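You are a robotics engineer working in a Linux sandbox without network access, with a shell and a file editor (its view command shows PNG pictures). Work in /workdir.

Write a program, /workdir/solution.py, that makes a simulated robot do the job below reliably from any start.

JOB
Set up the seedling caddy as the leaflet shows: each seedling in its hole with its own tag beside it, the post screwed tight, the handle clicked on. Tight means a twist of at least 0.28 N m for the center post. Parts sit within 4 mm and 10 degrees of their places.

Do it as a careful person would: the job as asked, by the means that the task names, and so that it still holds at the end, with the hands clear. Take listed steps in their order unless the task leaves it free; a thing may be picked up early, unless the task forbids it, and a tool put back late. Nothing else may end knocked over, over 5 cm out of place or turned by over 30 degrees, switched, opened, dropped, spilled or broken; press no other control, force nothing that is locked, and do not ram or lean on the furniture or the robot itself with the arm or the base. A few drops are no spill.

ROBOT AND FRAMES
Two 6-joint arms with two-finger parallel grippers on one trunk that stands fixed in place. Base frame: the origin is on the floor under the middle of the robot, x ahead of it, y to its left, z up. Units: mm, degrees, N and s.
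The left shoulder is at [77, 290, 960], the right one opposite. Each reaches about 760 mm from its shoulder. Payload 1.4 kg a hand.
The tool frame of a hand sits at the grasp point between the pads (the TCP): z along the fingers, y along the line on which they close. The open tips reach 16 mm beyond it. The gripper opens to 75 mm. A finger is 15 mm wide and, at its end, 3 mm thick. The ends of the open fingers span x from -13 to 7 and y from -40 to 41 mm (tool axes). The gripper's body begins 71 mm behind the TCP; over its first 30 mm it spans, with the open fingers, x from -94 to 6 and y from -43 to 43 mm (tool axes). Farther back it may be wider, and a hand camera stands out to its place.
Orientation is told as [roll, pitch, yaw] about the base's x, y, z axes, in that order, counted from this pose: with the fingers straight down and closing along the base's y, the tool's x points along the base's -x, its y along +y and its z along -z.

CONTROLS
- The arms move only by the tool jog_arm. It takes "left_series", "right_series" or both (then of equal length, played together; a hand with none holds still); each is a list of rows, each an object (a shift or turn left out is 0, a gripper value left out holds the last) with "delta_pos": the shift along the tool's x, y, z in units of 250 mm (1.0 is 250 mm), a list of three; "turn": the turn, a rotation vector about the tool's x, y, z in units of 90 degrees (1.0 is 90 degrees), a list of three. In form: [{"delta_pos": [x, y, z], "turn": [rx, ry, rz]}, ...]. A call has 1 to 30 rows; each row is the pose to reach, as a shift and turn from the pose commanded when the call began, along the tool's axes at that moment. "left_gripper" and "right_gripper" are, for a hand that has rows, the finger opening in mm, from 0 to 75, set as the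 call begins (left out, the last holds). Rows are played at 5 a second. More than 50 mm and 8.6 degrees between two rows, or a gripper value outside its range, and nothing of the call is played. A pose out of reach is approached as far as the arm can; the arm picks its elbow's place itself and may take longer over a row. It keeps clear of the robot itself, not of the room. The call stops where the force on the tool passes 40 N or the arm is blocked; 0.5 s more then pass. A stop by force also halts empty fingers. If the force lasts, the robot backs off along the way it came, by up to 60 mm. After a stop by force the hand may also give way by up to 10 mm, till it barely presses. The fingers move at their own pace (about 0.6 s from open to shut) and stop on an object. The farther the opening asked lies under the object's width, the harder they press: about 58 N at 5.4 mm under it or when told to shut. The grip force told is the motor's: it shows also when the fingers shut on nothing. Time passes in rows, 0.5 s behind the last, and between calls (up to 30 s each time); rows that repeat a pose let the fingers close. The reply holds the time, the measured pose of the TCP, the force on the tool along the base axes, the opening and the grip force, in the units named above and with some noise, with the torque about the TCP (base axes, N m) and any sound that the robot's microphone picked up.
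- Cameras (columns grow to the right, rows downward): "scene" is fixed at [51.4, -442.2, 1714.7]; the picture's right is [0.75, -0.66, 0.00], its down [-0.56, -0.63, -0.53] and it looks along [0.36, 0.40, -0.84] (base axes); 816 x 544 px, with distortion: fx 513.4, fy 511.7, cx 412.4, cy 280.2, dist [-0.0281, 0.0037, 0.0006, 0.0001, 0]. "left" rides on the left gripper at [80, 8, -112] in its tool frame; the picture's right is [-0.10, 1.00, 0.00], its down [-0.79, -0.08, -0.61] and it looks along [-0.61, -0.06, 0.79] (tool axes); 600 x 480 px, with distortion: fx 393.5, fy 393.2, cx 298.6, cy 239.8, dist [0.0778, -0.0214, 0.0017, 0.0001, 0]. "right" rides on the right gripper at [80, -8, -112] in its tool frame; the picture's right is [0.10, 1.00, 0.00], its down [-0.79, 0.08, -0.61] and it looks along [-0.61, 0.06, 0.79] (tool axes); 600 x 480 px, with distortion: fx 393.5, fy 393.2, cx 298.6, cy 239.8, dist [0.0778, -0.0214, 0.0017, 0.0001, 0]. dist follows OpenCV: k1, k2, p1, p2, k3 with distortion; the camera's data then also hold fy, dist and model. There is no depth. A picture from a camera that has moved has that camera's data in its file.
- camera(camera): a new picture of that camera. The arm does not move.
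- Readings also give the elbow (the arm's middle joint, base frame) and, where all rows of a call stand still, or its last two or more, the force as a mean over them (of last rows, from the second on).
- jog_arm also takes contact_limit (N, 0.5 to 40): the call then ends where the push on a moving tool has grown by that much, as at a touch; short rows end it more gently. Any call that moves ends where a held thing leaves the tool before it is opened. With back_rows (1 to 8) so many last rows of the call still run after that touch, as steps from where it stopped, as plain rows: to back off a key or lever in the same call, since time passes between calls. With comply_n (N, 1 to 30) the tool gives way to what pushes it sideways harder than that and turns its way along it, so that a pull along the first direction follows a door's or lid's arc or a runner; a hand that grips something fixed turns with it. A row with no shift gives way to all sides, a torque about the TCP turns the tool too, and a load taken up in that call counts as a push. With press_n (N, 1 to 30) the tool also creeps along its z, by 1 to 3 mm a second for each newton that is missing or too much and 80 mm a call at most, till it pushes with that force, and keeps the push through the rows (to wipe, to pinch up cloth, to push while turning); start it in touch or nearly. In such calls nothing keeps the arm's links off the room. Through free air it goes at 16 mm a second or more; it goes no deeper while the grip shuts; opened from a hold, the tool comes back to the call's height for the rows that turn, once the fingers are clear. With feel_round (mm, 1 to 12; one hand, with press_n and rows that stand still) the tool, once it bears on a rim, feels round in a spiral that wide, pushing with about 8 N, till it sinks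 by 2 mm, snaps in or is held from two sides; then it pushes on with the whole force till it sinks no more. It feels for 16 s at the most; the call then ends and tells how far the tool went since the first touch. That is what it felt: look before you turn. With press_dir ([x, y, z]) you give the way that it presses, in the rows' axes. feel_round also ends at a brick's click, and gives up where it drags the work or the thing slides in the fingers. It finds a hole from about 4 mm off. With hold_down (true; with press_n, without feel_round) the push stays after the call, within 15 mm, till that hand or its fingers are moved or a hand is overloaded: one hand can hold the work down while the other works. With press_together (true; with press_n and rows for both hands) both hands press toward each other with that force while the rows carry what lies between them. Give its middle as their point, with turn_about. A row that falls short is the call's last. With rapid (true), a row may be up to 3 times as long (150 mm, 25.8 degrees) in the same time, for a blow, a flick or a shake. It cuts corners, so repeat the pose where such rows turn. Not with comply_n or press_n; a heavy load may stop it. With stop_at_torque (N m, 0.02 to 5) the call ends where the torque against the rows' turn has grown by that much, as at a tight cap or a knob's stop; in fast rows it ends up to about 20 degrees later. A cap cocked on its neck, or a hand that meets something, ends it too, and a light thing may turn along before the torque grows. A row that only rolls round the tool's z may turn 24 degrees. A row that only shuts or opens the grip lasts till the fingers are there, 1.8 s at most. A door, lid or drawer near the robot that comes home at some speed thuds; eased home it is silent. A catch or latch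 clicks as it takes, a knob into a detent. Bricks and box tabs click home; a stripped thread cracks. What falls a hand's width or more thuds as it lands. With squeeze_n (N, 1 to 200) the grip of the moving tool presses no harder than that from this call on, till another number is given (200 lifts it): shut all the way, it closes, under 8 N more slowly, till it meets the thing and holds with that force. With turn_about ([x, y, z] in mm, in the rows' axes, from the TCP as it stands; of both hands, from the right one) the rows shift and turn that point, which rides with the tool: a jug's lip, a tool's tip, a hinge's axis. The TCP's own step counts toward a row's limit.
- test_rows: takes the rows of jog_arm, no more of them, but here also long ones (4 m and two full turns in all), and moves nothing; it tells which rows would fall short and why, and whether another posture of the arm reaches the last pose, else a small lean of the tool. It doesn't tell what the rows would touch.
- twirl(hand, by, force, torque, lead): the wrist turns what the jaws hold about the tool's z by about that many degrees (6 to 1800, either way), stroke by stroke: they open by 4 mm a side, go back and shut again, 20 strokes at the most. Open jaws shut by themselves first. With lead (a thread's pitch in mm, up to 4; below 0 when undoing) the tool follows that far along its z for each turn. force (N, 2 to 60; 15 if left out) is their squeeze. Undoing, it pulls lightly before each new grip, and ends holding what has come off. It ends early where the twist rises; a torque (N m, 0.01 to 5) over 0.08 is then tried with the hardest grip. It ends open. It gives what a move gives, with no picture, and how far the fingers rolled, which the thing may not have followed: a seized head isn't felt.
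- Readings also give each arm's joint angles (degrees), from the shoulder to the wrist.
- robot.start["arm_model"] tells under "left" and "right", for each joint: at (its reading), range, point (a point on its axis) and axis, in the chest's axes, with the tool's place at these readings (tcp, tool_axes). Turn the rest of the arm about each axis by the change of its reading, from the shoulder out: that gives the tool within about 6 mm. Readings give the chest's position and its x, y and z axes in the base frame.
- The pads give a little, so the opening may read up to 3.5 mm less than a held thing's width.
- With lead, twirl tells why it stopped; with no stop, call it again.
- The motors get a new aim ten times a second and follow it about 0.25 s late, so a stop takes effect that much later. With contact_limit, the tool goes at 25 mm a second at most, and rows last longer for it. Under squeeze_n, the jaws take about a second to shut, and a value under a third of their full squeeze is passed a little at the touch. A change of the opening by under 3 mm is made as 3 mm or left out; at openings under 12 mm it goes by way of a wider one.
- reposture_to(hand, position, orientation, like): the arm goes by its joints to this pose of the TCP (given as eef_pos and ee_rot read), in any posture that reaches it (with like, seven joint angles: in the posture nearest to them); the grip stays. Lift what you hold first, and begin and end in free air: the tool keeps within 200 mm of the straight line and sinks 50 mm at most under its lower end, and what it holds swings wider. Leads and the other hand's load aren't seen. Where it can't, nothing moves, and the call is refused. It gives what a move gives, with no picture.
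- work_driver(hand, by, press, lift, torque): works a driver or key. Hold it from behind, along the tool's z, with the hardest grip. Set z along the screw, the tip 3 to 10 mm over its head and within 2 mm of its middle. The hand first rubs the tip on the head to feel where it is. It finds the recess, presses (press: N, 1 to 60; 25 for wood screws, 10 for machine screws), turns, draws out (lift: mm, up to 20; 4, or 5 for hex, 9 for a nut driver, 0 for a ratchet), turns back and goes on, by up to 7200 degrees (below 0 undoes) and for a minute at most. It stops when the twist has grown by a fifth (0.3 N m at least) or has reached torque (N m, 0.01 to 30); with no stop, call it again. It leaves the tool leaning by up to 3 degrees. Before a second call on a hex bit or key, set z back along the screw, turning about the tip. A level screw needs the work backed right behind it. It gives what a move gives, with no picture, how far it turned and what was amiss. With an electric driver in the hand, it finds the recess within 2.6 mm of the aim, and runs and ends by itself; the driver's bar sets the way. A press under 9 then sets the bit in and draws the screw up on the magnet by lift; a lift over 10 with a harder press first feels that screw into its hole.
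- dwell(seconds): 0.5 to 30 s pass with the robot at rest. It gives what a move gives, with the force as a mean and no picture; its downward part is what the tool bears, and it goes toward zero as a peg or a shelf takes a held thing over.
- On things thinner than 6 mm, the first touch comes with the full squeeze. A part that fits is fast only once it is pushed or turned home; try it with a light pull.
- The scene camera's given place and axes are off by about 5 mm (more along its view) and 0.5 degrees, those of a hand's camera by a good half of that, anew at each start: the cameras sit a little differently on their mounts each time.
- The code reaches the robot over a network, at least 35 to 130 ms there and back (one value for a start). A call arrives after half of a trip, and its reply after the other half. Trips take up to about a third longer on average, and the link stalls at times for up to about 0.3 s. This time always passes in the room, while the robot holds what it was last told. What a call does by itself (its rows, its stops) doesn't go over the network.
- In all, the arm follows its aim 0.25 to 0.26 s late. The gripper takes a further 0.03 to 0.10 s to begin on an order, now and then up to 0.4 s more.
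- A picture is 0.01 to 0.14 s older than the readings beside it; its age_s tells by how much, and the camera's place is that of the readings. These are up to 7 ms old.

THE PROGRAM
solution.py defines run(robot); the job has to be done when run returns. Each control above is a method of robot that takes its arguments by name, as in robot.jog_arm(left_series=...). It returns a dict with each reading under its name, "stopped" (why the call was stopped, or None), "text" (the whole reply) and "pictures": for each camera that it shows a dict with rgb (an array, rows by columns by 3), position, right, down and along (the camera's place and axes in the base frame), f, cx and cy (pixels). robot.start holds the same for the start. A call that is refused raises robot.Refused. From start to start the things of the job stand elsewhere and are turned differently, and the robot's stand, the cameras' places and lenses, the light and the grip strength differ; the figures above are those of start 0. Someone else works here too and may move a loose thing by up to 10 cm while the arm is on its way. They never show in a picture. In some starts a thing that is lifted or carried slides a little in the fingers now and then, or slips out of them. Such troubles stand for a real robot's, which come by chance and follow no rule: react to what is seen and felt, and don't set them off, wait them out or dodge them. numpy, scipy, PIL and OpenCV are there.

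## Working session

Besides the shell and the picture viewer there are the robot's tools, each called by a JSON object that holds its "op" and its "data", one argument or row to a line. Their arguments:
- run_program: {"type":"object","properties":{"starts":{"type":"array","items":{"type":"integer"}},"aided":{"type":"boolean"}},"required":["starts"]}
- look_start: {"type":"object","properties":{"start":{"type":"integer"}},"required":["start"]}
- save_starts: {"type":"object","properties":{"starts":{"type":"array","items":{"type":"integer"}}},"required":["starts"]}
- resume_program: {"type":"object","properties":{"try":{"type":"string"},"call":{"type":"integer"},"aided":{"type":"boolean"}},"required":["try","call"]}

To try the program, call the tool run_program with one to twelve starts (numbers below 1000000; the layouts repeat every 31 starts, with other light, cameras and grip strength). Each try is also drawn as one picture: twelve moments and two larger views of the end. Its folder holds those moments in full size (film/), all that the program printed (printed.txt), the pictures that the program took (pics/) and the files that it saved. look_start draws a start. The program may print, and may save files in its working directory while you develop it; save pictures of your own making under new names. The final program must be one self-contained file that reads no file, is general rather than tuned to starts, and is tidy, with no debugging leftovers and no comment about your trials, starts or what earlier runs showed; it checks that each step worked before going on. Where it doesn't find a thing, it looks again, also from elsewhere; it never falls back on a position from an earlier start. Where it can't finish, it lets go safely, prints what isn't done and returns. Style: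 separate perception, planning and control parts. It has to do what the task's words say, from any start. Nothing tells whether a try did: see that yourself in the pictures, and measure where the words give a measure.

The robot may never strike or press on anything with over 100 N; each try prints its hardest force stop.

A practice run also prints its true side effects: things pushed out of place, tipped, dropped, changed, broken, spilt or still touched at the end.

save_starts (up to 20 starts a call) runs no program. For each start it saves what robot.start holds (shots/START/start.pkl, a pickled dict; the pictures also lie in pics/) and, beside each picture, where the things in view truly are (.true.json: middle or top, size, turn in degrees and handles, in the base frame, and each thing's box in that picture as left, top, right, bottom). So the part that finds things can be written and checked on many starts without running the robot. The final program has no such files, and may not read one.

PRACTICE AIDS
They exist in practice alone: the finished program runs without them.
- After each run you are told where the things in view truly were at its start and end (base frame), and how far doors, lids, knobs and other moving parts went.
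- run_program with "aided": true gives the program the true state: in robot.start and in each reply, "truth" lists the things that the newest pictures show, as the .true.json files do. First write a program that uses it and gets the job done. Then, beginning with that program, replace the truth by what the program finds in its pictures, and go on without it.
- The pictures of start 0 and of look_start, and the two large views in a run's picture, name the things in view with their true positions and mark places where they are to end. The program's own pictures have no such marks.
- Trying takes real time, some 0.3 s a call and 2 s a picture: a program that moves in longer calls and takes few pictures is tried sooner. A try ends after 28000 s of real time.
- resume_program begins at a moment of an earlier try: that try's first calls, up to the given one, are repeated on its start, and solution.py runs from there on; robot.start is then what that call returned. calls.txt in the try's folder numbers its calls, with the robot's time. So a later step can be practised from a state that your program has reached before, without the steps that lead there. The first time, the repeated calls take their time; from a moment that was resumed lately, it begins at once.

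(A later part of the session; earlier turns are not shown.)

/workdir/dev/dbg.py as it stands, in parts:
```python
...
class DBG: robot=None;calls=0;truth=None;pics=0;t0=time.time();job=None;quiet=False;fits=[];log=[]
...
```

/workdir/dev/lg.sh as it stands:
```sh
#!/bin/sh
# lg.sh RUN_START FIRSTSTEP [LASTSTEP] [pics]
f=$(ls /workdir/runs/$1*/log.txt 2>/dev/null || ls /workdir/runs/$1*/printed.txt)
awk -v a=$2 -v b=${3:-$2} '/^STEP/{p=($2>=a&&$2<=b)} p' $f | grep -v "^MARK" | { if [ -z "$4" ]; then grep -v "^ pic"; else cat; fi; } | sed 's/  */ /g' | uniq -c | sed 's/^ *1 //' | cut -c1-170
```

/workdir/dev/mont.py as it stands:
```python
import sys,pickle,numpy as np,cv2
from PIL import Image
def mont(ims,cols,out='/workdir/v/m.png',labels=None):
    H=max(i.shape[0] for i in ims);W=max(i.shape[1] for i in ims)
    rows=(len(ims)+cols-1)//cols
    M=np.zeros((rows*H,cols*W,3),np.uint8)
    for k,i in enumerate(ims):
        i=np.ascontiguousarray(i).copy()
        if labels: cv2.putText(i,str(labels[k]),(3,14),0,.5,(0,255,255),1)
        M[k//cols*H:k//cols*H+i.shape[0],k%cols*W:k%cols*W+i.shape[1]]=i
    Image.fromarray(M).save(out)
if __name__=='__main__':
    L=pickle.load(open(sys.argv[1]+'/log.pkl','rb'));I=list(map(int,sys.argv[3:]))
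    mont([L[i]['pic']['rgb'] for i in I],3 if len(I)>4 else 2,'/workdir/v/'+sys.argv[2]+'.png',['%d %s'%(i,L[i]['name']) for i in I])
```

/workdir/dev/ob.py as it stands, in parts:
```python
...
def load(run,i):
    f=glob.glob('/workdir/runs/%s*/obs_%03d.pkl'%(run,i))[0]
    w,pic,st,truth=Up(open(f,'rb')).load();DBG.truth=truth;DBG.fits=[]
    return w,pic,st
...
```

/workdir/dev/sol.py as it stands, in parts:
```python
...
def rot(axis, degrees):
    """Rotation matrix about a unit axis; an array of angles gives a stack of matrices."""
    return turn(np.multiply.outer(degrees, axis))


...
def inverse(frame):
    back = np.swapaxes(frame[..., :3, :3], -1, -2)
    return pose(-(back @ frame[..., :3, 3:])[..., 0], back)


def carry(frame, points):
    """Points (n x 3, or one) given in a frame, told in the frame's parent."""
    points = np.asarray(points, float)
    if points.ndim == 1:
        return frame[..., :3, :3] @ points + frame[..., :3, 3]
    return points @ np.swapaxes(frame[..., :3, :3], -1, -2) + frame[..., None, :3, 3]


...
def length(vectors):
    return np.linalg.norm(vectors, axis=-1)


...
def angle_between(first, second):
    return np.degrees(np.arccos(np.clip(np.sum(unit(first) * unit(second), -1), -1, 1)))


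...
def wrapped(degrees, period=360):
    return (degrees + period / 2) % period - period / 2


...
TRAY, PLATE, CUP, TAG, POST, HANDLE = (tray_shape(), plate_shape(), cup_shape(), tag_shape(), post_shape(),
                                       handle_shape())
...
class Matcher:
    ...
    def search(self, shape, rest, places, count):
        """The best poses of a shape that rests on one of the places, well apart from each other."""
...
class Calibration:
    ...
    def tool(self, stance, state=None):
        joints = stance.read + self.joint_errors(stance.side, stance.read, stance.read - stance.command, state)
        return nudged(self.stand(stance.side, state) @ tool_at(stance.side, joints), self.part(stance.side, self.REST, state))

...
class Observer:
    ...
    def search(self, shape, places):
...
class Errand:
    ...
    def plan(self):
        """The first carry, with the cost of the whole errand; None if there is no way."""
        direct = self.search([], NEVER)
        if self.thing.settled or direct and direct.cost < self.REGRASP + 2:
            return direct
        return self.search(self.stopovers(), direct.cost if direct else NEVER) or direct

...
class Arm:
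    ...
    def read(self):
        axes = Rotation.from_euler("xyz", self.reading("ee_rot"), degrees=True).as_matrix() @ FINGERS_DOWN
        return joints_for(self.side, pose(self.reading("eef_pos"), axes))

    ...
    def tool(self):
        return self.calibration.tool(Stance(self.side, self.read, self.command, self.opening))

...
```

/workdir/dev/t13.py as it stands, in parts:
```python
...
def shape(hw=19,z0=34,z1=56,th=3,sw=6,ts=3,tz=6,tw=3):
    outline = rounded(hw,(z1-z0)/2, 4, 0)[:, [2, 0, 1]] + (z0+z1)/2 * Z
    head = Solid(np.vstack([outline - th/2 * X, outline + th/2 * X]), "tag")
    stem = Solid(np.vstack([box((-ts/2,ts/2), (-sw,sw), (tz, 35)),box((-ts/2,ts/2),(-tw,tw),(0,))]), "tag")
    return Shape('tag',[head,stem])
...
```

View /workdir/v/m.png

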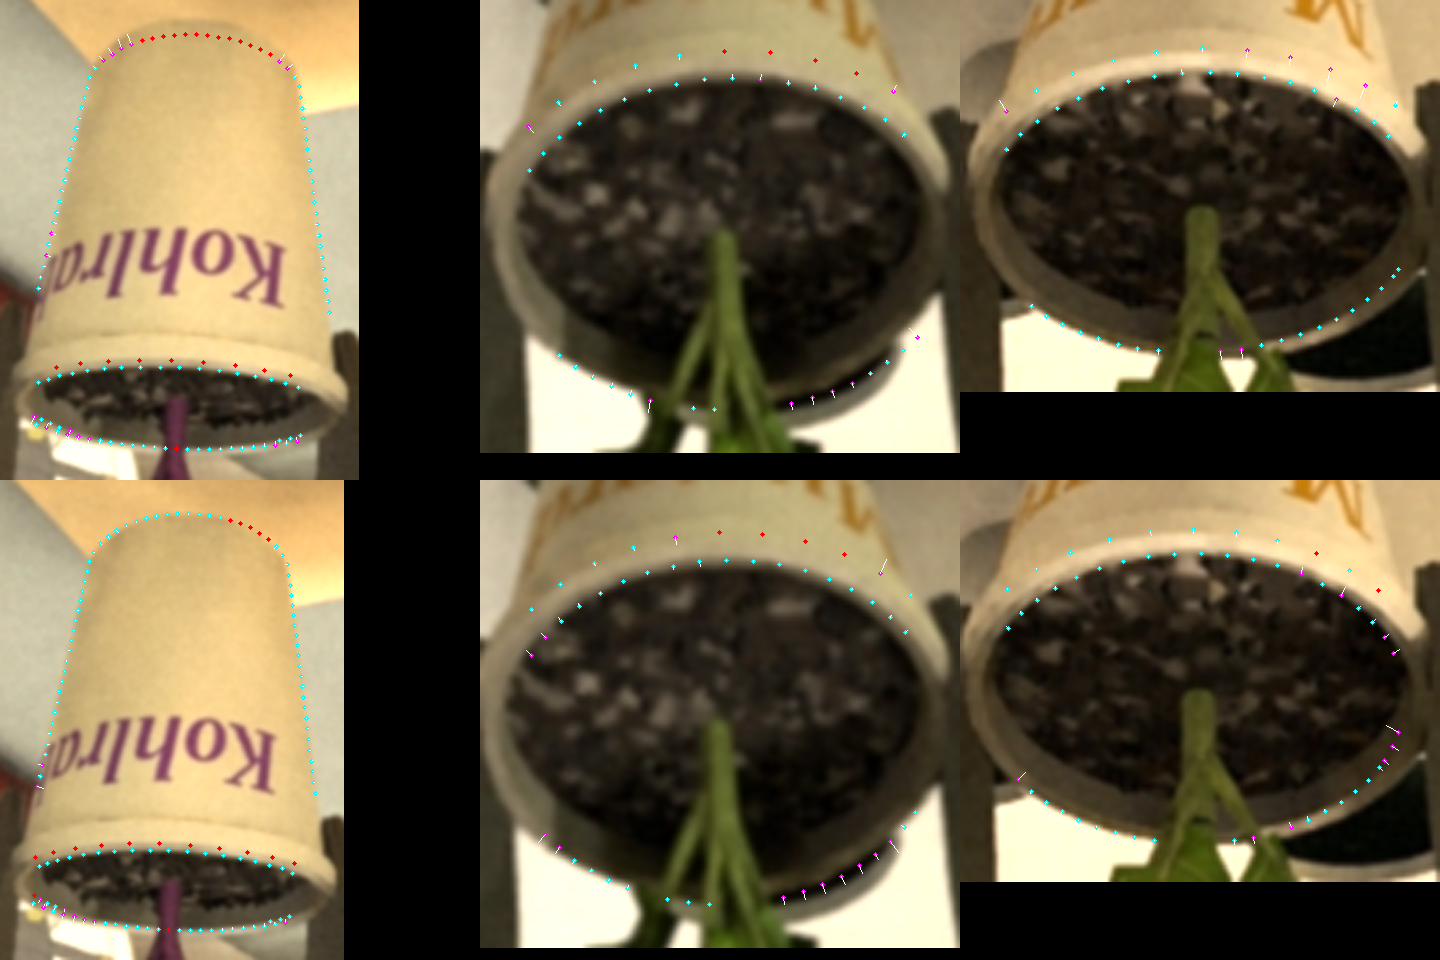

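```bash
cd /workdir/dev; ./lg.sh 030_start69 10 10 pics; ./lg.sh 030_start64 10 10 pics | tail -12
```

```text
STEP 10 set a collard tag t=650 real 801
 pic 69 c311 R 0.2s 16 TaTaTa | pl:14/16 
PLAN t=659 collard tag R cost 2.3 tilt 41>40 az 1>1 [85. 0. 30.] 
 before collard tag seen [-105.68 -358.26 -0.38] yaw -0.0 tilt 0.6 true [-105. -360. 28.] yaw -90.0 tilt 0 err [-0.96 1.76 -0.38]
 pic 70 c316 R 0.1s 16 TaTaTa | ta:86/86 
 width 37.3 21.1 [ 0.87 1.17 -1.73 -0.22 -0.05 1.63]
 held collard tag seen [-108.21 -357.83 35.66] yaw -1.3 tilt 1.6 true [-107. -360. 64.] yaw -91.0 tilt 1 err [-1.63 1.53 -0.35]
 pic 71 c318 R 0.2s 16 SeSePlSeSeSeTaTaSe | pl:19/26 ta:58/60 
 peck [0. 0.] [ -2.85 -1.52 -11.95] [3.7, 1.9, -0.6]
 down [-3.01 -1. -0.43] [0.3, 0.9, 1.8]
 pic 72 c328 R 0.3s 16 SeSePlSeSeSeTaSe | pl:43/53 ta:7/35 ta:7/35 DOUBT collard tag
 after collard tag UNSEEN [46.86 -2.25 30.14] yaw 0.4 tilt 0.1 true [48. -4. 50.] yaw -90.0 tilt 50 err [-1.17 1.74 8.14]
 pic 73 c331 R 0.3s 16 SeSePlSeSeSeTaTaSe | pl:94/106 ta:17/26 ta:17/27 
PLAN t=589 collard tag L cost 1.0 tilt 35>35 az -1>1 [85. 0. 30.] 
 before collard tag seen [-125.08 -80.94 30.16] yaw -0.4 tilt 0.5 true [-125. -81. 58.] yaw -90.0 tilt 0 err [0.14 0.1 0.16]
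 pic 67 c296 L 0.3s 16 SePlSeSeSeSeSeTaTaTa | pl:125/139 ta:74/81 
 width 37.2 27.6 [ 0.15 0.42 2.32 -1.15 -0.12 -0.56]
 held collard tag seen [-124.95 -77.91 62.36] yaw 0.7 tilt 0.9 true [-127. -79. 91.] yaw -90.0 tilt 1 err [ 2.3 0.7 -0.64]
 pic 68 c298 L 0.2s 16 SePlSeSeSeSeSeTaTa | pl:26/36 ta:62/65 
 peck [0. 0.] [ 3.56 -3.91 -4.14] [1.5, -0.9, 2.0]
 peck [-2.49 2.74] [ 2.88 -2.16 -0.29] [2.7, -0.6, 2.6]
 peck [-4.51 4.25] [-3.89 1.73 -5.52] [0.2, 0.4, 1.4]
 down [-1.78 -0.01 -0.79] [1.9, -1.8, 3.5]
 pic 69 c312 L 0.2s 16 SePlSeSeSeSeSeTaTa | pl:49/54 
 after collard tag seen [43.22 2.07 30. ] yaw 0.2 tilt 1.6 true [40. 3. 58.] yaw -90.0 tilt 3 err [ 2.46 -0.75 -0.01]
```

```bash
cd /workdir/dev; python3 - <<'E'
import cv2
from mont import mont
ims=[cv2.imread('/workdir/runs/030_start%d/ov_%03d.jpg'%(s,i))[60:760,250:950,::-1] for s,i in ((69,71),(69,72),(64,68),(64,69))]
mont(ims,2,labels=[71,72,68,69])
E
```

```text
(no output)
```

View /workdir/v/m.png

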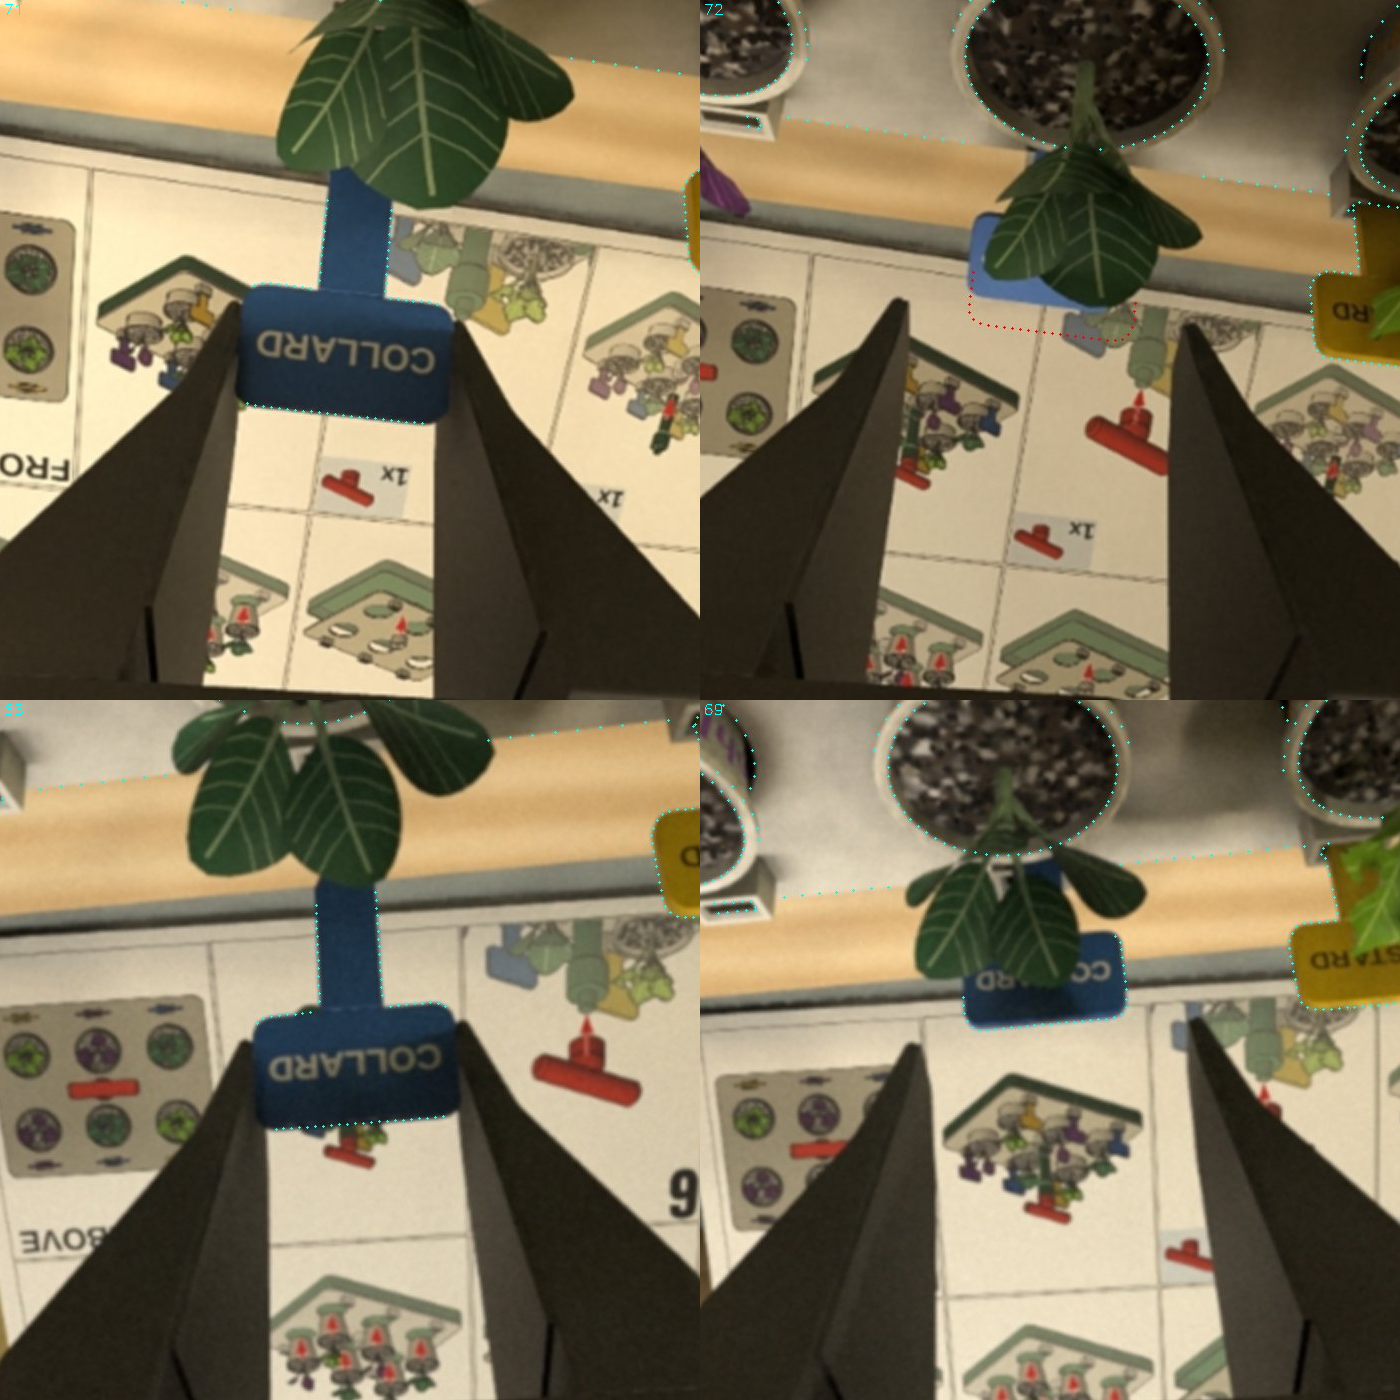

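```bash
cd /workdir/dev; cat > t27.py <<'E'
from ob import *
import re,sys
np.set_printoptions(precision=1)
R=[]
for d in sorted(glob.glob('/workdir/runs/%s_*'%sys.argv[1])):
    import os
    L=open(d+('/log.txt' if os.path.exists(d+'/log.txt') else '/printed.txt')).read().split('\n');plan=None;pecks=[]
    for i,l in enumerate(L):
        if l.startswith('PLAN'): plan=l;pecks=[]
        if l.startswith(' pic'): k=int(l.split()[1])
        if l.strip().startswith('peck'): pecks.append([float(x) for x in re.findall(r'-?\d+\.?\d*',l)][2:5]);kh=k if len(pecks)==1 else kh
        if l.strip().startswith('down'): down=[float(x) for x in re.findall(r'-?\d+\.?\d*',l)][:3]
        if l.strip().startswith('after') and ' tag' in plan:
            goal=[float(x) for x in re.findall(r'-?\d+\.?\d*',plan.split('[')[1])]
            tilt=re.search(r'tilt (\d+)>(\d+)',plan).groups()
            w,pic,st=load(d.split('/')[-1],k);T=DBG.truth
            pl=[x for x in T if 'plate' in x['name']]
            if not pl: continue
            pc=np.array(pl[0]['centre'],float);yaw=wrapped(pl[0]['yaw']+90,180);g=pc+rot(Z,yaw)@np.array([goal[0],goal[1],24.5])
            x=min([x for x in T if 'tag' in x['name']],key=lambda x:length(x['centre']-g))
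            R.append((goal[:2],d[-2:],plan.split()[4],tilt,x['centre']-g,x['tilt'],np.array(down),np.array(pecks)))
for r in sorted(R,key=lambda r:r[0]): print(int(r[0][0]),int(r[0][1]),r[1],r[2],'>'.join(r[3]),'true',r[4][:2],r[5],'down',r[6][:2],'pecks',' '.join('%.1f/%.0f'%(p[0],p[2]) for p in r[7]))
E
python3 t27.py 030 | sed 's/  */ /g'
```

```text
-85 -80 63 R 5>5 true [ 1. -1.] 0 down [ 0.3 -0.3] pecks 0.2/-5
-85 -80 63 R 5>5 true [0. 1.] 0 down [0.9 0.6] pecks -1.8/0 -1.8/1 1.3/-10
-85 -80 64 R 10>10 true [-0.4 0.5] 0 down [ 0.2 -0.1] pecks -0.2/-7
-85 -80 68 R 10>10 true [0. 1.] 0 down [ 0.4 -0.3] pecks 2.1/1 1.7/1 -0.6/-6
-85 -80 68 L 6>5 true [-1. 0.] 0 down [-0.1 0.1] pecks -0.1/-8
-85 -80 69 R 5>5 true [ 0.6 -0.5] 0 down [0.5 1.1] pecks -0.0/-8
-85 -80 72 R 0>0 true [-0.4 1.5] 0 down [0.4 1.2] pecks -0.8/-8
-85 -80 72 R 0>0 true [0. 0.] 0 down [ 0.6 -0.6] pecks 0.8/-7
-85 -80 72 R 1>0 true [0. 0.] 0 down [0.9 1.4] pecks 0.5/-9
-85 -80 72 R 28>20 true [0. 0.] 0 down [0.5 0.8] pecks 0.1/-8
-85 -80 76 R 20>20 true [0. 0.] 0 down [-0. -0.2] pecks -0.5/-6
-85 -80 76 L 11>10 true [-1. 0.] 0 down [0.8 0.4] pecks -1.4/-0 -1.0/-0 0.8/-8
-85 -80 80 R 31>30 true [-1.4 1.5] 0 down [2.5 0.4] pecks 2.1/-6
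-85 -80 80 L 20>20 true [ 1. -1.] 0 down [-0.7 -1. ] pecks 0.5/0 -0.7/-9
-85 -80 83 R 0>0 true [0. 1.] 0 down [ 1.3 -0.7] pecks -0.1/1 0.3/-8
-85 -80 84 R 2>0 true [-1. 1.] 0 down [ 1. -0.1] pecks 1.3/-8
-85 -80 84 R 1>0 true [0. 0.] 0 down [ 1. -1.1] pecks 0.6/-6
-85 0 63 R 20>20 true [0. 1.] 0 down [1.3 1.1] pecks -2.9/1 -2.1/1 -3.2/0 1.1/-12
-85 0 68 L 1>0 true [0. 0.] 0 down [-0.4 0.9] pecks -0.8/-9
-85 0 69 R 10>10 true [1. 0.5] 0 down [1. 0.1] pecks 0.2/-6
-85 0 72 R 5>5 true [-2. 1.] 6 down [-0.3 0.8] pecks 0.0/-9
-85 0 76 L 1>0 true [0. 0.] 0 down [0.4 0.6] pecks 0.2/-7
-85 0 80 L 10>10 true [ 0. -1.] 0 down [-0.3 -0.9] pecks 1.8/2 -0.4/-9
-85 0 83 R 5>5 true [0. 1.] 0 down [-1. 0.7] pecks -0.6/-10
-85 0 84 R 7>5 true [0. 1.] 0 down [ 1.7 -1.6] pecks 1.0/-6
-85 0 84 R 5>5 true [0. 1.] 0 down [ 1.8 -1.8] pecks 0.6/-6
-85 80 63 L 25>25 true [0. 0.] 0 down [ 0. -0.1] pecks -0.7/-10
-85 80 68 L 0>0 true [-1. 0.] 0 down [-0.3 0.4] pecks -0.6/-9
-85 80 72 L 0>0 true [-1. 1.] 0 down [-1.3 -0.6] pecks 2.1/1 -0.8/-9
-85 80 76 L 12>55 true [ 0. -1.] 0 down [ 4. -1.6] pecks -0.8/-11
-85 80 80 L 5>5 true [-1. 0.] 0 down [-0.1 0.8] pecks 1.3/2 -0.8/-8
-85 80 83 L 21>25 true [0. 0.] 0 down [0.5 0.8] pecks -0.5/-9
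-85 80 84 R 15>15 true [1. 1.] 0 down [ 1.7 -0.7] pecks -0.1/-5
85 -80 63 R 40>40 true [ 1. -1.] 2 down [2. 1.6] pecks 2.5/-4 2.4/-5
85 -80 64 R 40>40 true [0. 1.] 0 down [1.8 1.7] pecks 0.2/-7
85 -80 68 L 15>15 true [0. 0.] 0 down [0.1 0.8] pecks -0.6/-7
85 -80 69 R 35>35 true [1. 1.] 0 down [ 0.6 -0.7] pecks -0.9/-9
85 -80 72 L 20>20 true [0. 0.] 0 down [-0.4 -0.6] pecks -0.3/-8
85 -80 76 L 19>20 true [ 2. -1.] 6 down [0.9 0.3] pecks -0.5/-10
85 -80 80 L 40>40 true [1. 1.] 1 down [0.5 0.3] pecks 3.3/1 -1.8/-4 -1.2/-7
85 -80 83 R 15>15 true [0. 0.] 0 down [-0. -0.8] pecks 0.1/-4 -2.0/1 0.3/-6
85 -80 84 R 30>30 true [0. 0.] 0 down [ 1.7 -1.9] pecks 1.3/-6
85 0 63 L 35>35 true [2. 0.] 6 down [ 1.4 -1.2] pecks 1.0/-7
85 0 64 L 35>35 true [-5. 3.] 3 down [-1.8 -0. ] pecks 3.6/-4 2.9/-0 -3.9/-6
85 0 68 L 5>5 true [0. 0.] 0 down [ 0.1 -0.1] pecks -1.4/-8
85 0 69 R 41>40 true [ 2. -1.] 50 down [-3. -1.] pecks -2.9/-12
85 0 72 L 10>10 true [0. 1.] 0 down [-0.1 -1.8] pecks -0.1/-7
85 0 76 L 40>40 true [-6. -3.] 5 down [-0.7 -0.2] pecks 2.4/-4 3.1/-4 2.8/-2 -6.4/-8
85 0 80 L 25>25 true [0. 0.] 0 down [ 0.3 -1.3] pecks 0.6/-4 -0.9/-9
85 0 83 R 26>25 true [-6. 2.] 4 down [-3. 1.] pecks -2.4/-6
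85 0 84 R 35>35 true [0. 0.] 0 down [4.2 0.5] pecks 4.4/-7
85 80 63 L 25>25 true [0. 0.] 1 down [-0.6 -0.1] pecks 13.7/0 11.5/1 9.5/2 5.8/3 8.6/2 8.6/2 8.9/1 7.0/3 9.8/0 6.5/2 3.0/2 3.1/1 3.6/2 2.8/2 3.0/2 0.2/-2 -0.9/-3 -1.3/-2 -1.6/-12
85 80 64 L 26>25 true [0. 1.] 0 down [ 1.3 -1.4] pecks -0.1/-9
85 80 68 L 4>5 true [0. 0.] 0 down [-0.1 -0.2] pecks 0.6/-6
85 80 69 L 39>40 true [-2. 1.] 6 down [ 0.3 -2. ] pecks 2.8/1 1.8/0 2.4/0 -1.5/-3 -1.4/-4 1.1/0 -2.0/-5
85 80 72 L 5>5 true [-1. 1.] 0 down [-0.2 -0.8] pecks -0.4/-10
85 80 76 L 11>10 true [ 0. -1.] 0 down [1.1 0.9] pecks 1.1/-7
85 80 80 L 27>25 true [ 0.4 -0.5] 0 down [ 0.5 -0.5] pecks 5.7/1 -0.7/-4 -0.8/-5
85 80 83 L 15>15 true [-1. -1.] 0 down [ 0.2 -0.4] pecks 0.0/-5
85 80 84 L 35>35 true [1. 0.] 0 down [ 1.6 -1.8] pecks 0.3/-5
85 80 92 L 15>15 true [-218.4 16.5] 90 down [-4.9 4.9] pecks 1.0/9 -0.2/9 -3.8/-4 9.7/7 -6.3/-6
```

```bash
cd /workdir/dev; ./lg.sh 030_start92 9 9 pics | head -32; grep -n "!" /workdir/runs/030_start*/printed.txt | grep -v "torque grew" | sed 's/.*030_start//' | cut -c1-150 | head -40
```

```text
STEP 9 set a mustard tag t=366 real 403
 pic 46 c180 L 0.3s 16 SeSePlSeSeSeSeTaTaTaTaTa | pl:68/74 
PLAN t=381 mustard tag L cost 0.3 tilt 15>15 az -4>0 [85. 80. 30.] 
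 before mustard tag seen [-154.92 -190.69 0.38] yaw -0.6 tilt 1.0 true [-155. -190. 28.] yaw -90.0 tilt 0 err [ 0.03 -0.22 0.38]
 pic 47 c188 L 0.4s 16 SeSePlSeSeSeSeTaTaTaTa | pl:68/72 ta:40/67 ta:58/67 
 width 37.0 26.3 [ 1.69 0.44 -9.41 0.52 -2.69 -0.03]
 held mustard tag seen [-160.3 -189.24 43.66] yaw -1.0 tilt 2.9 true [-155. -190. 64.] yaw -90.0 tilt 1 err [-6.6 1.3 7.62]
 pic 48 c190 L 0.3s 16 SeSePlSeSeSeSeTa | pl:161/172 ta:57/67 
 peck [0. 0.] [ 1. -2.23 9.16] [0.7, -0.7, 13.9]
 peck [-0.7 1.56] [-0.2 -0.79 9.28] [1.0, -0.4, 14.0]
 peck [-0.35 2.53] [-3.82 1.68 -3.62] [0.0, -0.2, 7.3]
 pic 49 c200 L 0.4s 16 SeSePlSeSeSeSeTa | pl:146/158 po:8/13 ta:48/67 ta:52/66 
 peck [2.53 1.78] [ 9.72 -2.09 7.12] [1.9, -1.7, 11.8]
 peck [-4.06 3.66] [-6.28 5.6 -5.96] [0.5, 0.3, 5.7]
 down [-4.94 4.91 5.82] [0.3, 0.5, 5.1]
 pic 50 c209 L 0.7s 16 PoSeSePlSeSeSeSe | pl:168/175 ta:1/58 ta:1/58 DOUBT mustard tag
 after mustard tag UNSEEN [-83.8 80.36 29.91] yaw -0.6 tilt 0.0 true [-132. 95. 1.] yaw -91.0 tilt 90 err [ 48.18 -14.63 56.91]
 pic 51 c212 L 0.7s 16 PoSeSePlSeSeSeSeTa | pl:213/216 ta:1/51 ta:0/50 
      8 Trouble: there is no way to bring the mustard tag to its place
FAILED set a mustard tag
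 post seen [-96.53 207.69 4.99] yaw 89.2 tilt 87.0 true [-150. 193. 12.] yaw 14.0 tilt 87 err [ 1.98 2.43 -4.28]
 collard seedling seen [-43.01 80.15 3.86] yaw -15.6 tilt 0.2 true [-44. 80. 48.] yaw -112.0 tilt 0 err [ 0.87 0.18 -0.14]
 kohlrabi seedling seen [-40.9 -0.95 3.78] yaw 89.7 tilt 0.3 true [-42. 0. 48.] yaw -125.0 tilt 0 err [ 1.02 -0.74 -0.22]
 plate seen [ 0.35 -0.46 29.99] yaw -0.6 tilt 0.0 true [ 0. 0. 33.] yaw -91.0 tilt 0 err [ 0.35 -0.46 0.49]
 mustard seedling seen [42.85 79.03 3.98] yaw -17.0 tilt 0.2 true [42. 80. 49.] yaw -115.0 tilt 0 err [ 0.8 -0.79 -1.02]
 kohlrabi seedling seen [ 42.02 -80.73 3.95] yaw -150.2 tilt 0.1 true [ 42. -80. 48.] yaw 59.0 tilt 0 err [ 0.1 -0.78 -0.05]
 collard seedling seen [43.71 -0.42 4.35] yaw -15.9 tilt 0.6 true [44. 0. 48.] yaw -83.0 tilt 0 err [-0.08 -0.06 0.35]
 mustard seedling seen [-43.33 -80.62 3.95] yaw 119.2 tilt 0.2 true [-44. -80. 49.] yaw -162.0 tilt 0 err [ 0.53 -0.7 -1.05]
 kohlrabi tag UNSEEN [-154.91 -359.95 -0.29] yaw -0.1 tilt 0.2 true [-155. -360. 28.] yaw -90.0 tilt 0 err [ 0.17 0.06 -0.29]
 mustard tag UNSEEN [-103.81 -274.95 0.28] yaw 179.7 tilt 0.7 true [-105. -275. 28.] yaw -90.0 tilt 0 err [0.93 0.27 0.28]
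 collard tag UNSEEN [-104.36 -189.96 0.22] yaw 0.1 tilt 0.3 true [-105. -190. 28.] yaw -90.0 tilt 0 err [0.49 0.02 0.21]
 kohlrabi tag UNSEEN [-153.92 -274.73 -0.15] yaw 0.2 tilt 0.2 true [-155. -275. 28.] yaw -90.0 tilt 0 err [ 1.05 0.21 -0.15]
63/printed.txt:353:   ! 594 None {'heard': 'snap'}
72/printed.txt:374:   ! 633 None {'heard': 'snap'}
80/printed.txt:330:   ! 561 None {'heard': 'snap'}
84/printed.txt:379:   ! 641 None {'heard': 'snap'}
```

```bash
cd /workdir/dev; ./lg.sh 030_start63 9 9 pics | head -40; ./lg.sh 030_start68 15 15 pics | head -50
```

```text
STEP 9 set a mustard tag t=469 real 526
 pic 71 c244 L 0.4s 16 PlSeSeSeSeSeSeTaTaTaTaTa | pl:86/88 
PLAN t=485 mustard tag L cost 0.7 tilt 25>25 az -1>0 [85. 80. 30.] 
 before mustard tag seen [-155.19 -190.1 0.63] yaw -0.2 tilt 0.4 true [-155. -190. 28.] yaw -90.0 tilt 0 err [-0.35 0.02 0.63]
 pic 72 c250 L 0.3s 16 PlSeSeSeSeSeSeTaTaTaTa | pl:83/87 ta:74/79 
 width 37.0 22.7 [ 1.13 -0.13 1.3 -0.14 0.48 -0.22]
 held mustard tag seen [-153.97 -190.91 34.17] yaw -0.1 tilt 0.5 true [-154. -191. 62.] yaw -91.0 tilt 1 err [-0.09 0.29 0.17]
 pic 73 c252 L 0.2s 16 PlSeSeSeSeSeSeTa | pl:27/28 se:7/18 ta:77/78 
 peck [0. 0.] [13.65 -4.19 0.15] [1.7, 0.4, 1.3]
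 peck [-6. 2.93] [11.54 0.09 1.4 ] [6.4, -1.1, 2.0]
 peck [-6. 2.87] [ 9.47 -0.02 1.57] [0.9, -0.9, 2.5]
 pic 74 c262 L 0.2s 16 PlSeSeSeSeSeSeTa | pl:33/34 se:5/31 se:21/54 ta:50/51 
 peck [-6. 2.88] [5.77 0.52 3.17] [0.2, -0.3, 2.3]
 peck [-6. 2.52] [8.58 0.48 2.44] [3.3, -1.0, 2.8]
 peck [-6. 2.18] [ 8.62 -0.31 1.66] [-0.9, -0.8, 1.2]
 pic 75 c269 L 0.2s 16 PlSeSeSeSeSeSeTa | pl:35/37 se:8/30 se:11/30 ta:51/51 
 peck [-6. 2.4] [ 8.88 -1.07 1.45] [1.0, -0.7, 1.4]
 peck [-6. 3.15] [6.97 0.46 2.86] [4.8, -1.8, 3.2]
 peck [-6. 2.83] [ 9.82 -0.27 0.5 ] [-2.1, 0.7, 1.6]
 pic 76 c276 L 0.3s 16 PlSeSeSeSeSeSeTa | pl:33/36 se:5/32 se:13/44 ta:51/51 
 peck [-6. 3.02] [ 6.55 -0.56 2.46] [0.2, -1.3, 2.3]
 peck [-6. 3.41] [ 3.03 -0.68 1.76] [0.8, 0.0, 3.2]
 peck [-6. 3.89] [ 3.12 -0.58 1.4 ] [4.2, -1.6, 4.5]
 pic 77 c283 L 0.2s 16 PlSeSeSeSeSeSeTa | pl:34/35 se:8/30 se:13/42 ta:51/51 
 peck [-6. 4.3] [3.59 1.29 1.92] [0.5, 0.3, 4.4]
 peck [-6. 3.39] [2.8 1.49 1.79] [4.6, -2.3, 5.6]
 peck [-6. 2.35] [3.03 0.05 1.62] [-1.5, 1.2, 3.4]
 pic 78 c290 L 0.2s 16 PlSeSeSeSeSeSeTa | pl:32/34 se:5/31 se:8/32 ta:54/54 
 peck [-6. 2.31] [ 0.2 1.6 -2.08] [2.1, -1.0, 1.2]
 peck [-6. 0.99] [-0.92 2.32 -3.43] [1.3, 0.2, 1.6]
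 peck [-5.36 -0.85] [-1.3 0.97 -2.2 ] [-0.4, 0.7, 1.9]
 pic 79 c297 L 0.2s 16 PlSeSeSeSeSeSeTa | pl:29/32 se:8/27 se:13/38 ta:57/57 
 peck [-4.24 -1.74] [ -1.6 -0.14 -11.61] [-8.1, 1.9, -0.9]
 down [-0.63 -0.06 0.82] [0.6, 0.0, 2.7]
 pic 80 c304 L 0.3s 16 PlSeSeSeSeSeSeTa | pl:31/31 se:7/36 se:14/48 
 after mustard tag seen [83.7 78.97 30.62] yaw -1.4 tilt 0.5 true [84. 80. 58.] yaw -91.0 tilt 1 err [-0.49 -1.14 0.61]
STEP 15 screw the post tight t=648 real 829
 pic 74 c322 L 0.2s 16 Po | ha:18/30 ha:11/23 
PLAN t=657 post L cost 1.9 tilt 22>65 az 131>-90 [ 0. 0. 53.5] 
 before post seen [-178.43 309.01 8.52] yaw 179.8 tilt 86.2 true [-157. 261. 12.] yaw 115.0 tilt 87 err [ 0.36 -0.17 0. ]
 pic 75 c327 L 0.3s 16 Po | po:36/52 po:37/51 ha:10/16 
 width 25.7 55.1 [-1.24 -0.71 -2.64 0.28 0.5 0.45]
 held post seen [-177.42 308.93 46.83] yaw 176.4 tilt 85.7 true [-157. 262. 50.] yaw 151.0 tilt 86 err [ 0.78 -1.48 0.78]
 pic 76 c329 L 0.5s 16 SePlSeSeSeSeTaTaTaTaTaSeTaPo | pl:81/91 po:39/52 po:38/51 ta:19/35 ta:18/35 
 peck [0. 0.] [ 4.83 -0.88 4.39] [-1.5, 0.4, 3.1]
 peck [-3.38 0.62] [ 1.11 -1.12 4.46] [-1.1, 0.5, 7.4]
 peck [-4.37 1.61] [-0.9 0.07 4.75] [-0.3, -0.3, 3.3]
 pic 77 c339 L 0.5s 16 SePlSeSeSeSeTaTaTaTaTaSeTaPo | pl:84/93 po:40/52 po:41/52 
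 peck [-3.31 1.98] [0.63 0.86 5.2 ] [-1.7, -0.1, 2.6]
 peck [-4.18 0.54] [ 1.2 -0.82 4.14] [-0.7, 0.9, 2.9]
 peck [-5.44 0.27] [-1.1 -0.53 4.03] [-0.3, 2.4, 6.9]
 pic 78 c346 L 0.7s 16 SePlSeSeSeSeTaTaTaTaTaSeTaPo | pl:79/92 po:35/51 po:36/52 
 peck [-5.08 1.91] [-0.87 -0.07 4.43] [-3.7, 0.0, 6.5]
 peck [-4.89 3.21] [-0.12 1.75 4.74] [-1.6, -0.5, 2.5]
 peck [-5.02 0.52] [ 0.1 -1.42 4.8 ] [-0.5, 0.1, 3.9]
 pic 79 c353 L 0.4s 16 SePlSeSeSeSeTaTaTaTaTaSeTaPo | pl:90/100 po:35/51 po:37/51 
 peck [-3.62 2.15] [ 1.64 -0.75 4.47] [0.4, -0.7, 3.5]
 peck [-3.29 3.51] [0.98 2.92 1.84] [-0.2, -0.4, 4.4]
 peck [-5.24 2.51] [-1.57 1.6 2.8 ] [-2.0, 0.9, 9.3]
 pic 80 c360 L 0.5s 16 SePlSeSeSeSeTaTaTaTaTaSeTaPo | pl:85/98 po:37/51 po:38/52 
 peck [-2.67 2.03] [1.27 0.61 1.52] [-2.5, -1.0, 4.1]
 peck [-4.61 0.13] [-1.46 -1.4 3.76] [-2.1, -0.1, 2.1]
 peck [-5.48 1.32] [-1.41 -1.69 4.76] [-1.0, -0.5, 4.0]
 pic 81 c367 L 0.5s 16 SePlSeSeSeSeTaTaTaTaTaSeTaPo | pl:86/92 po:36/52 po:36/52 
 peck [-6. 2.71] [-0.95 1.26 4.42] [-0.1, 0.3, 3.9]
 peck [-3.45 2.67] [0.88 1.28 5.12] [-1.9, -0.1, 5.3]
 peck [-6. 1.77] [-0.32 -0.18 5.32] [-1.2, 2.2, 7.9]
 pic 82 c374 L 0.4s 16 SePlSeSeSeSeTaTaTaTaTaSeTaPo | pl:84/97 po:38/52 po:40/52 
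 peck [-6. 2.11] [-0.56 0.52 5.1 ] [0.2, 1.8, 3.2]
 peck [-6. 1.74] [-1.09 0.7 4.97] [-0.3, 1.3, 3.1]
 peck [-5.03 -0.85] [-1.2 -2.71 4.77] [-1.6, 0.5, 6.6]
 pic 83 c381 L 0.5s 16 SePlSeSeSeSeTaTaTaTaTaSeTaPo | pl:83/97 po:34/52 po:33/50 
 peck [-6. 1.05] [-2.37 -1.21 4.37] [-1.9, 0.9, 6.5]
 peck [-2.24 2.31] [2.38 1.65 1.31] [-0.9, 0.5, 2.2]
 peck [-3.28 -0.94] [ 2.05 -3.91 5.66] [-1.0, 0.7, 3.4]
 pic 84 c388 L 0.6s 16 SePlSeSeSeSeTaTaTaTaTaSeTaPo | pl:82/96 po:33/52 po:34/50 
Trouble: the post does not go in
 pic 85 c392 L 0.8s 16 SePlSeSeSeSeTaTaTaTaTaSeTaPo | pl:86/95 po:39/52 po:40/53 
 peck [0. 0.] [ 5.04 -4.12 5.76] [1.2, 0.6, 4.0]
 peck [-3.53 2.88] [-0.7 -1.79 5.31] [-0.8, 0.2, 3.3]
 peck [-3.04 4.34] [2.31 4.03 2.57] [-1.1, 0.5, 4.9]
 pic 86 c400 L 0.5s 16 SePlSeSeSeSeTaTaTaTaTaSeTaPo | pl:86/100 po:38/52 po:40/52 
 peck [-4.66 1.73] [-0.39 0.74 1.75] [-2.4, 0.3, 5.3]
 peck [-3.96 1.01] [2.2 1. 3.56] [-0.6, 1.8, 7.5]
 peck [-5.08 0.1 ] [-1.06 -0.52 2.24] [-0.1, 1.0, 5.2]
 pic 87 c407 L 0.4s 16 SePlSeSeSeSeTaTaTaTaTaSeTaPo | pl:82/93 po:38/51 po:40/52 
```

```bash
cd /workdir/dev; cat > t28.py <<'E'
from ob import *
import sys
np.set_printoptions(precision=1)
for d in sorted(glob.glob('/workdir/runs/%s_*'%sys.argv[1])):
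    n=len(glob.glob(d+'/obs_*'));first=None;board=None
    for k in range(1,min(n,130)+1):
        w,pic,st=load(d.split('/')[-1],k);T=DBG.truth or []
        b=[x for x in T if 'board' in x['name']]
        if b: board=np.array(b[0]['centre'],float)
        h=[t for t in w.things if t.held]
        if not h: first=None;continue
        t=h[0];tool=w.calibration.tool(st)
        c={CUP:44*Z,PLATE:3.5*Z}.get(t.shape,t.shape.centre)
        if first is None: first=t.in_tool.copy();k0=k;e0=None
        o=np.array([board[0]+20,board[1],750])
        m=carry(inverse(w.bench)@tool@first,c)
        C=[x for x in T if t.shape.name in x['name']]
        if not C: continue
        x=min(C,key=lambda x:length(x['centre']-o-m));e=x['centre']-o-m
        tl=angle_between((tool@first)[:3,2],Z)
        if length(e)>4.5 or abs(tl-x['tilt'])>5 and t.shape is not POST: print(d[-2:],k0,k,t.name,'true-prior',e,'tilt %.0f true %s'%(tl,x['tilt']))
E
python3 t28.py 030 | sed 's/  */ /g' | grep -v "^72" | head -90
```

```text
63 22 24 mustard seedling true-prior [0.4 0.4 1.9] tilt 3 true 10
64 24 26 mustard seedling true-prior [-0.7 0.4 3.1] tilt 4 true 14
64 24 27 mustard seedling true-prior [-0.8 -0.4 3. ] tilt 8 true 2
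64 38 40 kohlrabi seedling true-prior [ 0.3 0.3 -0.1] tilt 2 true 8
64 38 41 kohlrabi seedling true-prior [-0.7 -0.1 0.9] tilt 5 true 15
80 18 19 plate true-prior [-0. -0.4 -5.6] tilt 1 true 1
80 18 20 plate true-prior [ 0.3 -0.2 -6. ] tilt 2 true 1
80 32 35 kohlrabi seedling true-prior [-1.9 -1. 0.9] tilt 1 true 10
80 32 36 kohlrabi seedling true-prior [-2.3 -0.7 1.1] tilt 4 true 12
80 32 37 kohlrabi seedling true-prior [-2.6 -0.3 1.4] tilt 1 true 16
80 32 38 kohlrabi seedling true-prior [-2.2 -2.1 0.9] tilt 3 true 16
86 41 41 kohlrabi seedling true-prior [-8. -0.3 -0.3] tilt 81 true 81
86 41 42 kohlrabi seedling true-prior [-9.5 -1.7 -5.9] tilt 81 true 81
86 45 45 kohlrabi seedling true-prior [-4.8 2.2 -0.1] tilt 80 true 80
```

```bash
cd /workdir/dev; python3 - <<'E'
import cv2
from mont import mont
ims=[cv2.imread('/workdir/runs/030_start%d/ov_%03d.jpg'%(s,i))[:760,200:1000,::-1] for s,i in ((63,73),(63,74),(92,47),(68,76))]
mont(ims,2,labels=[73,74,47,76])
E
```

```text
(no output)
```

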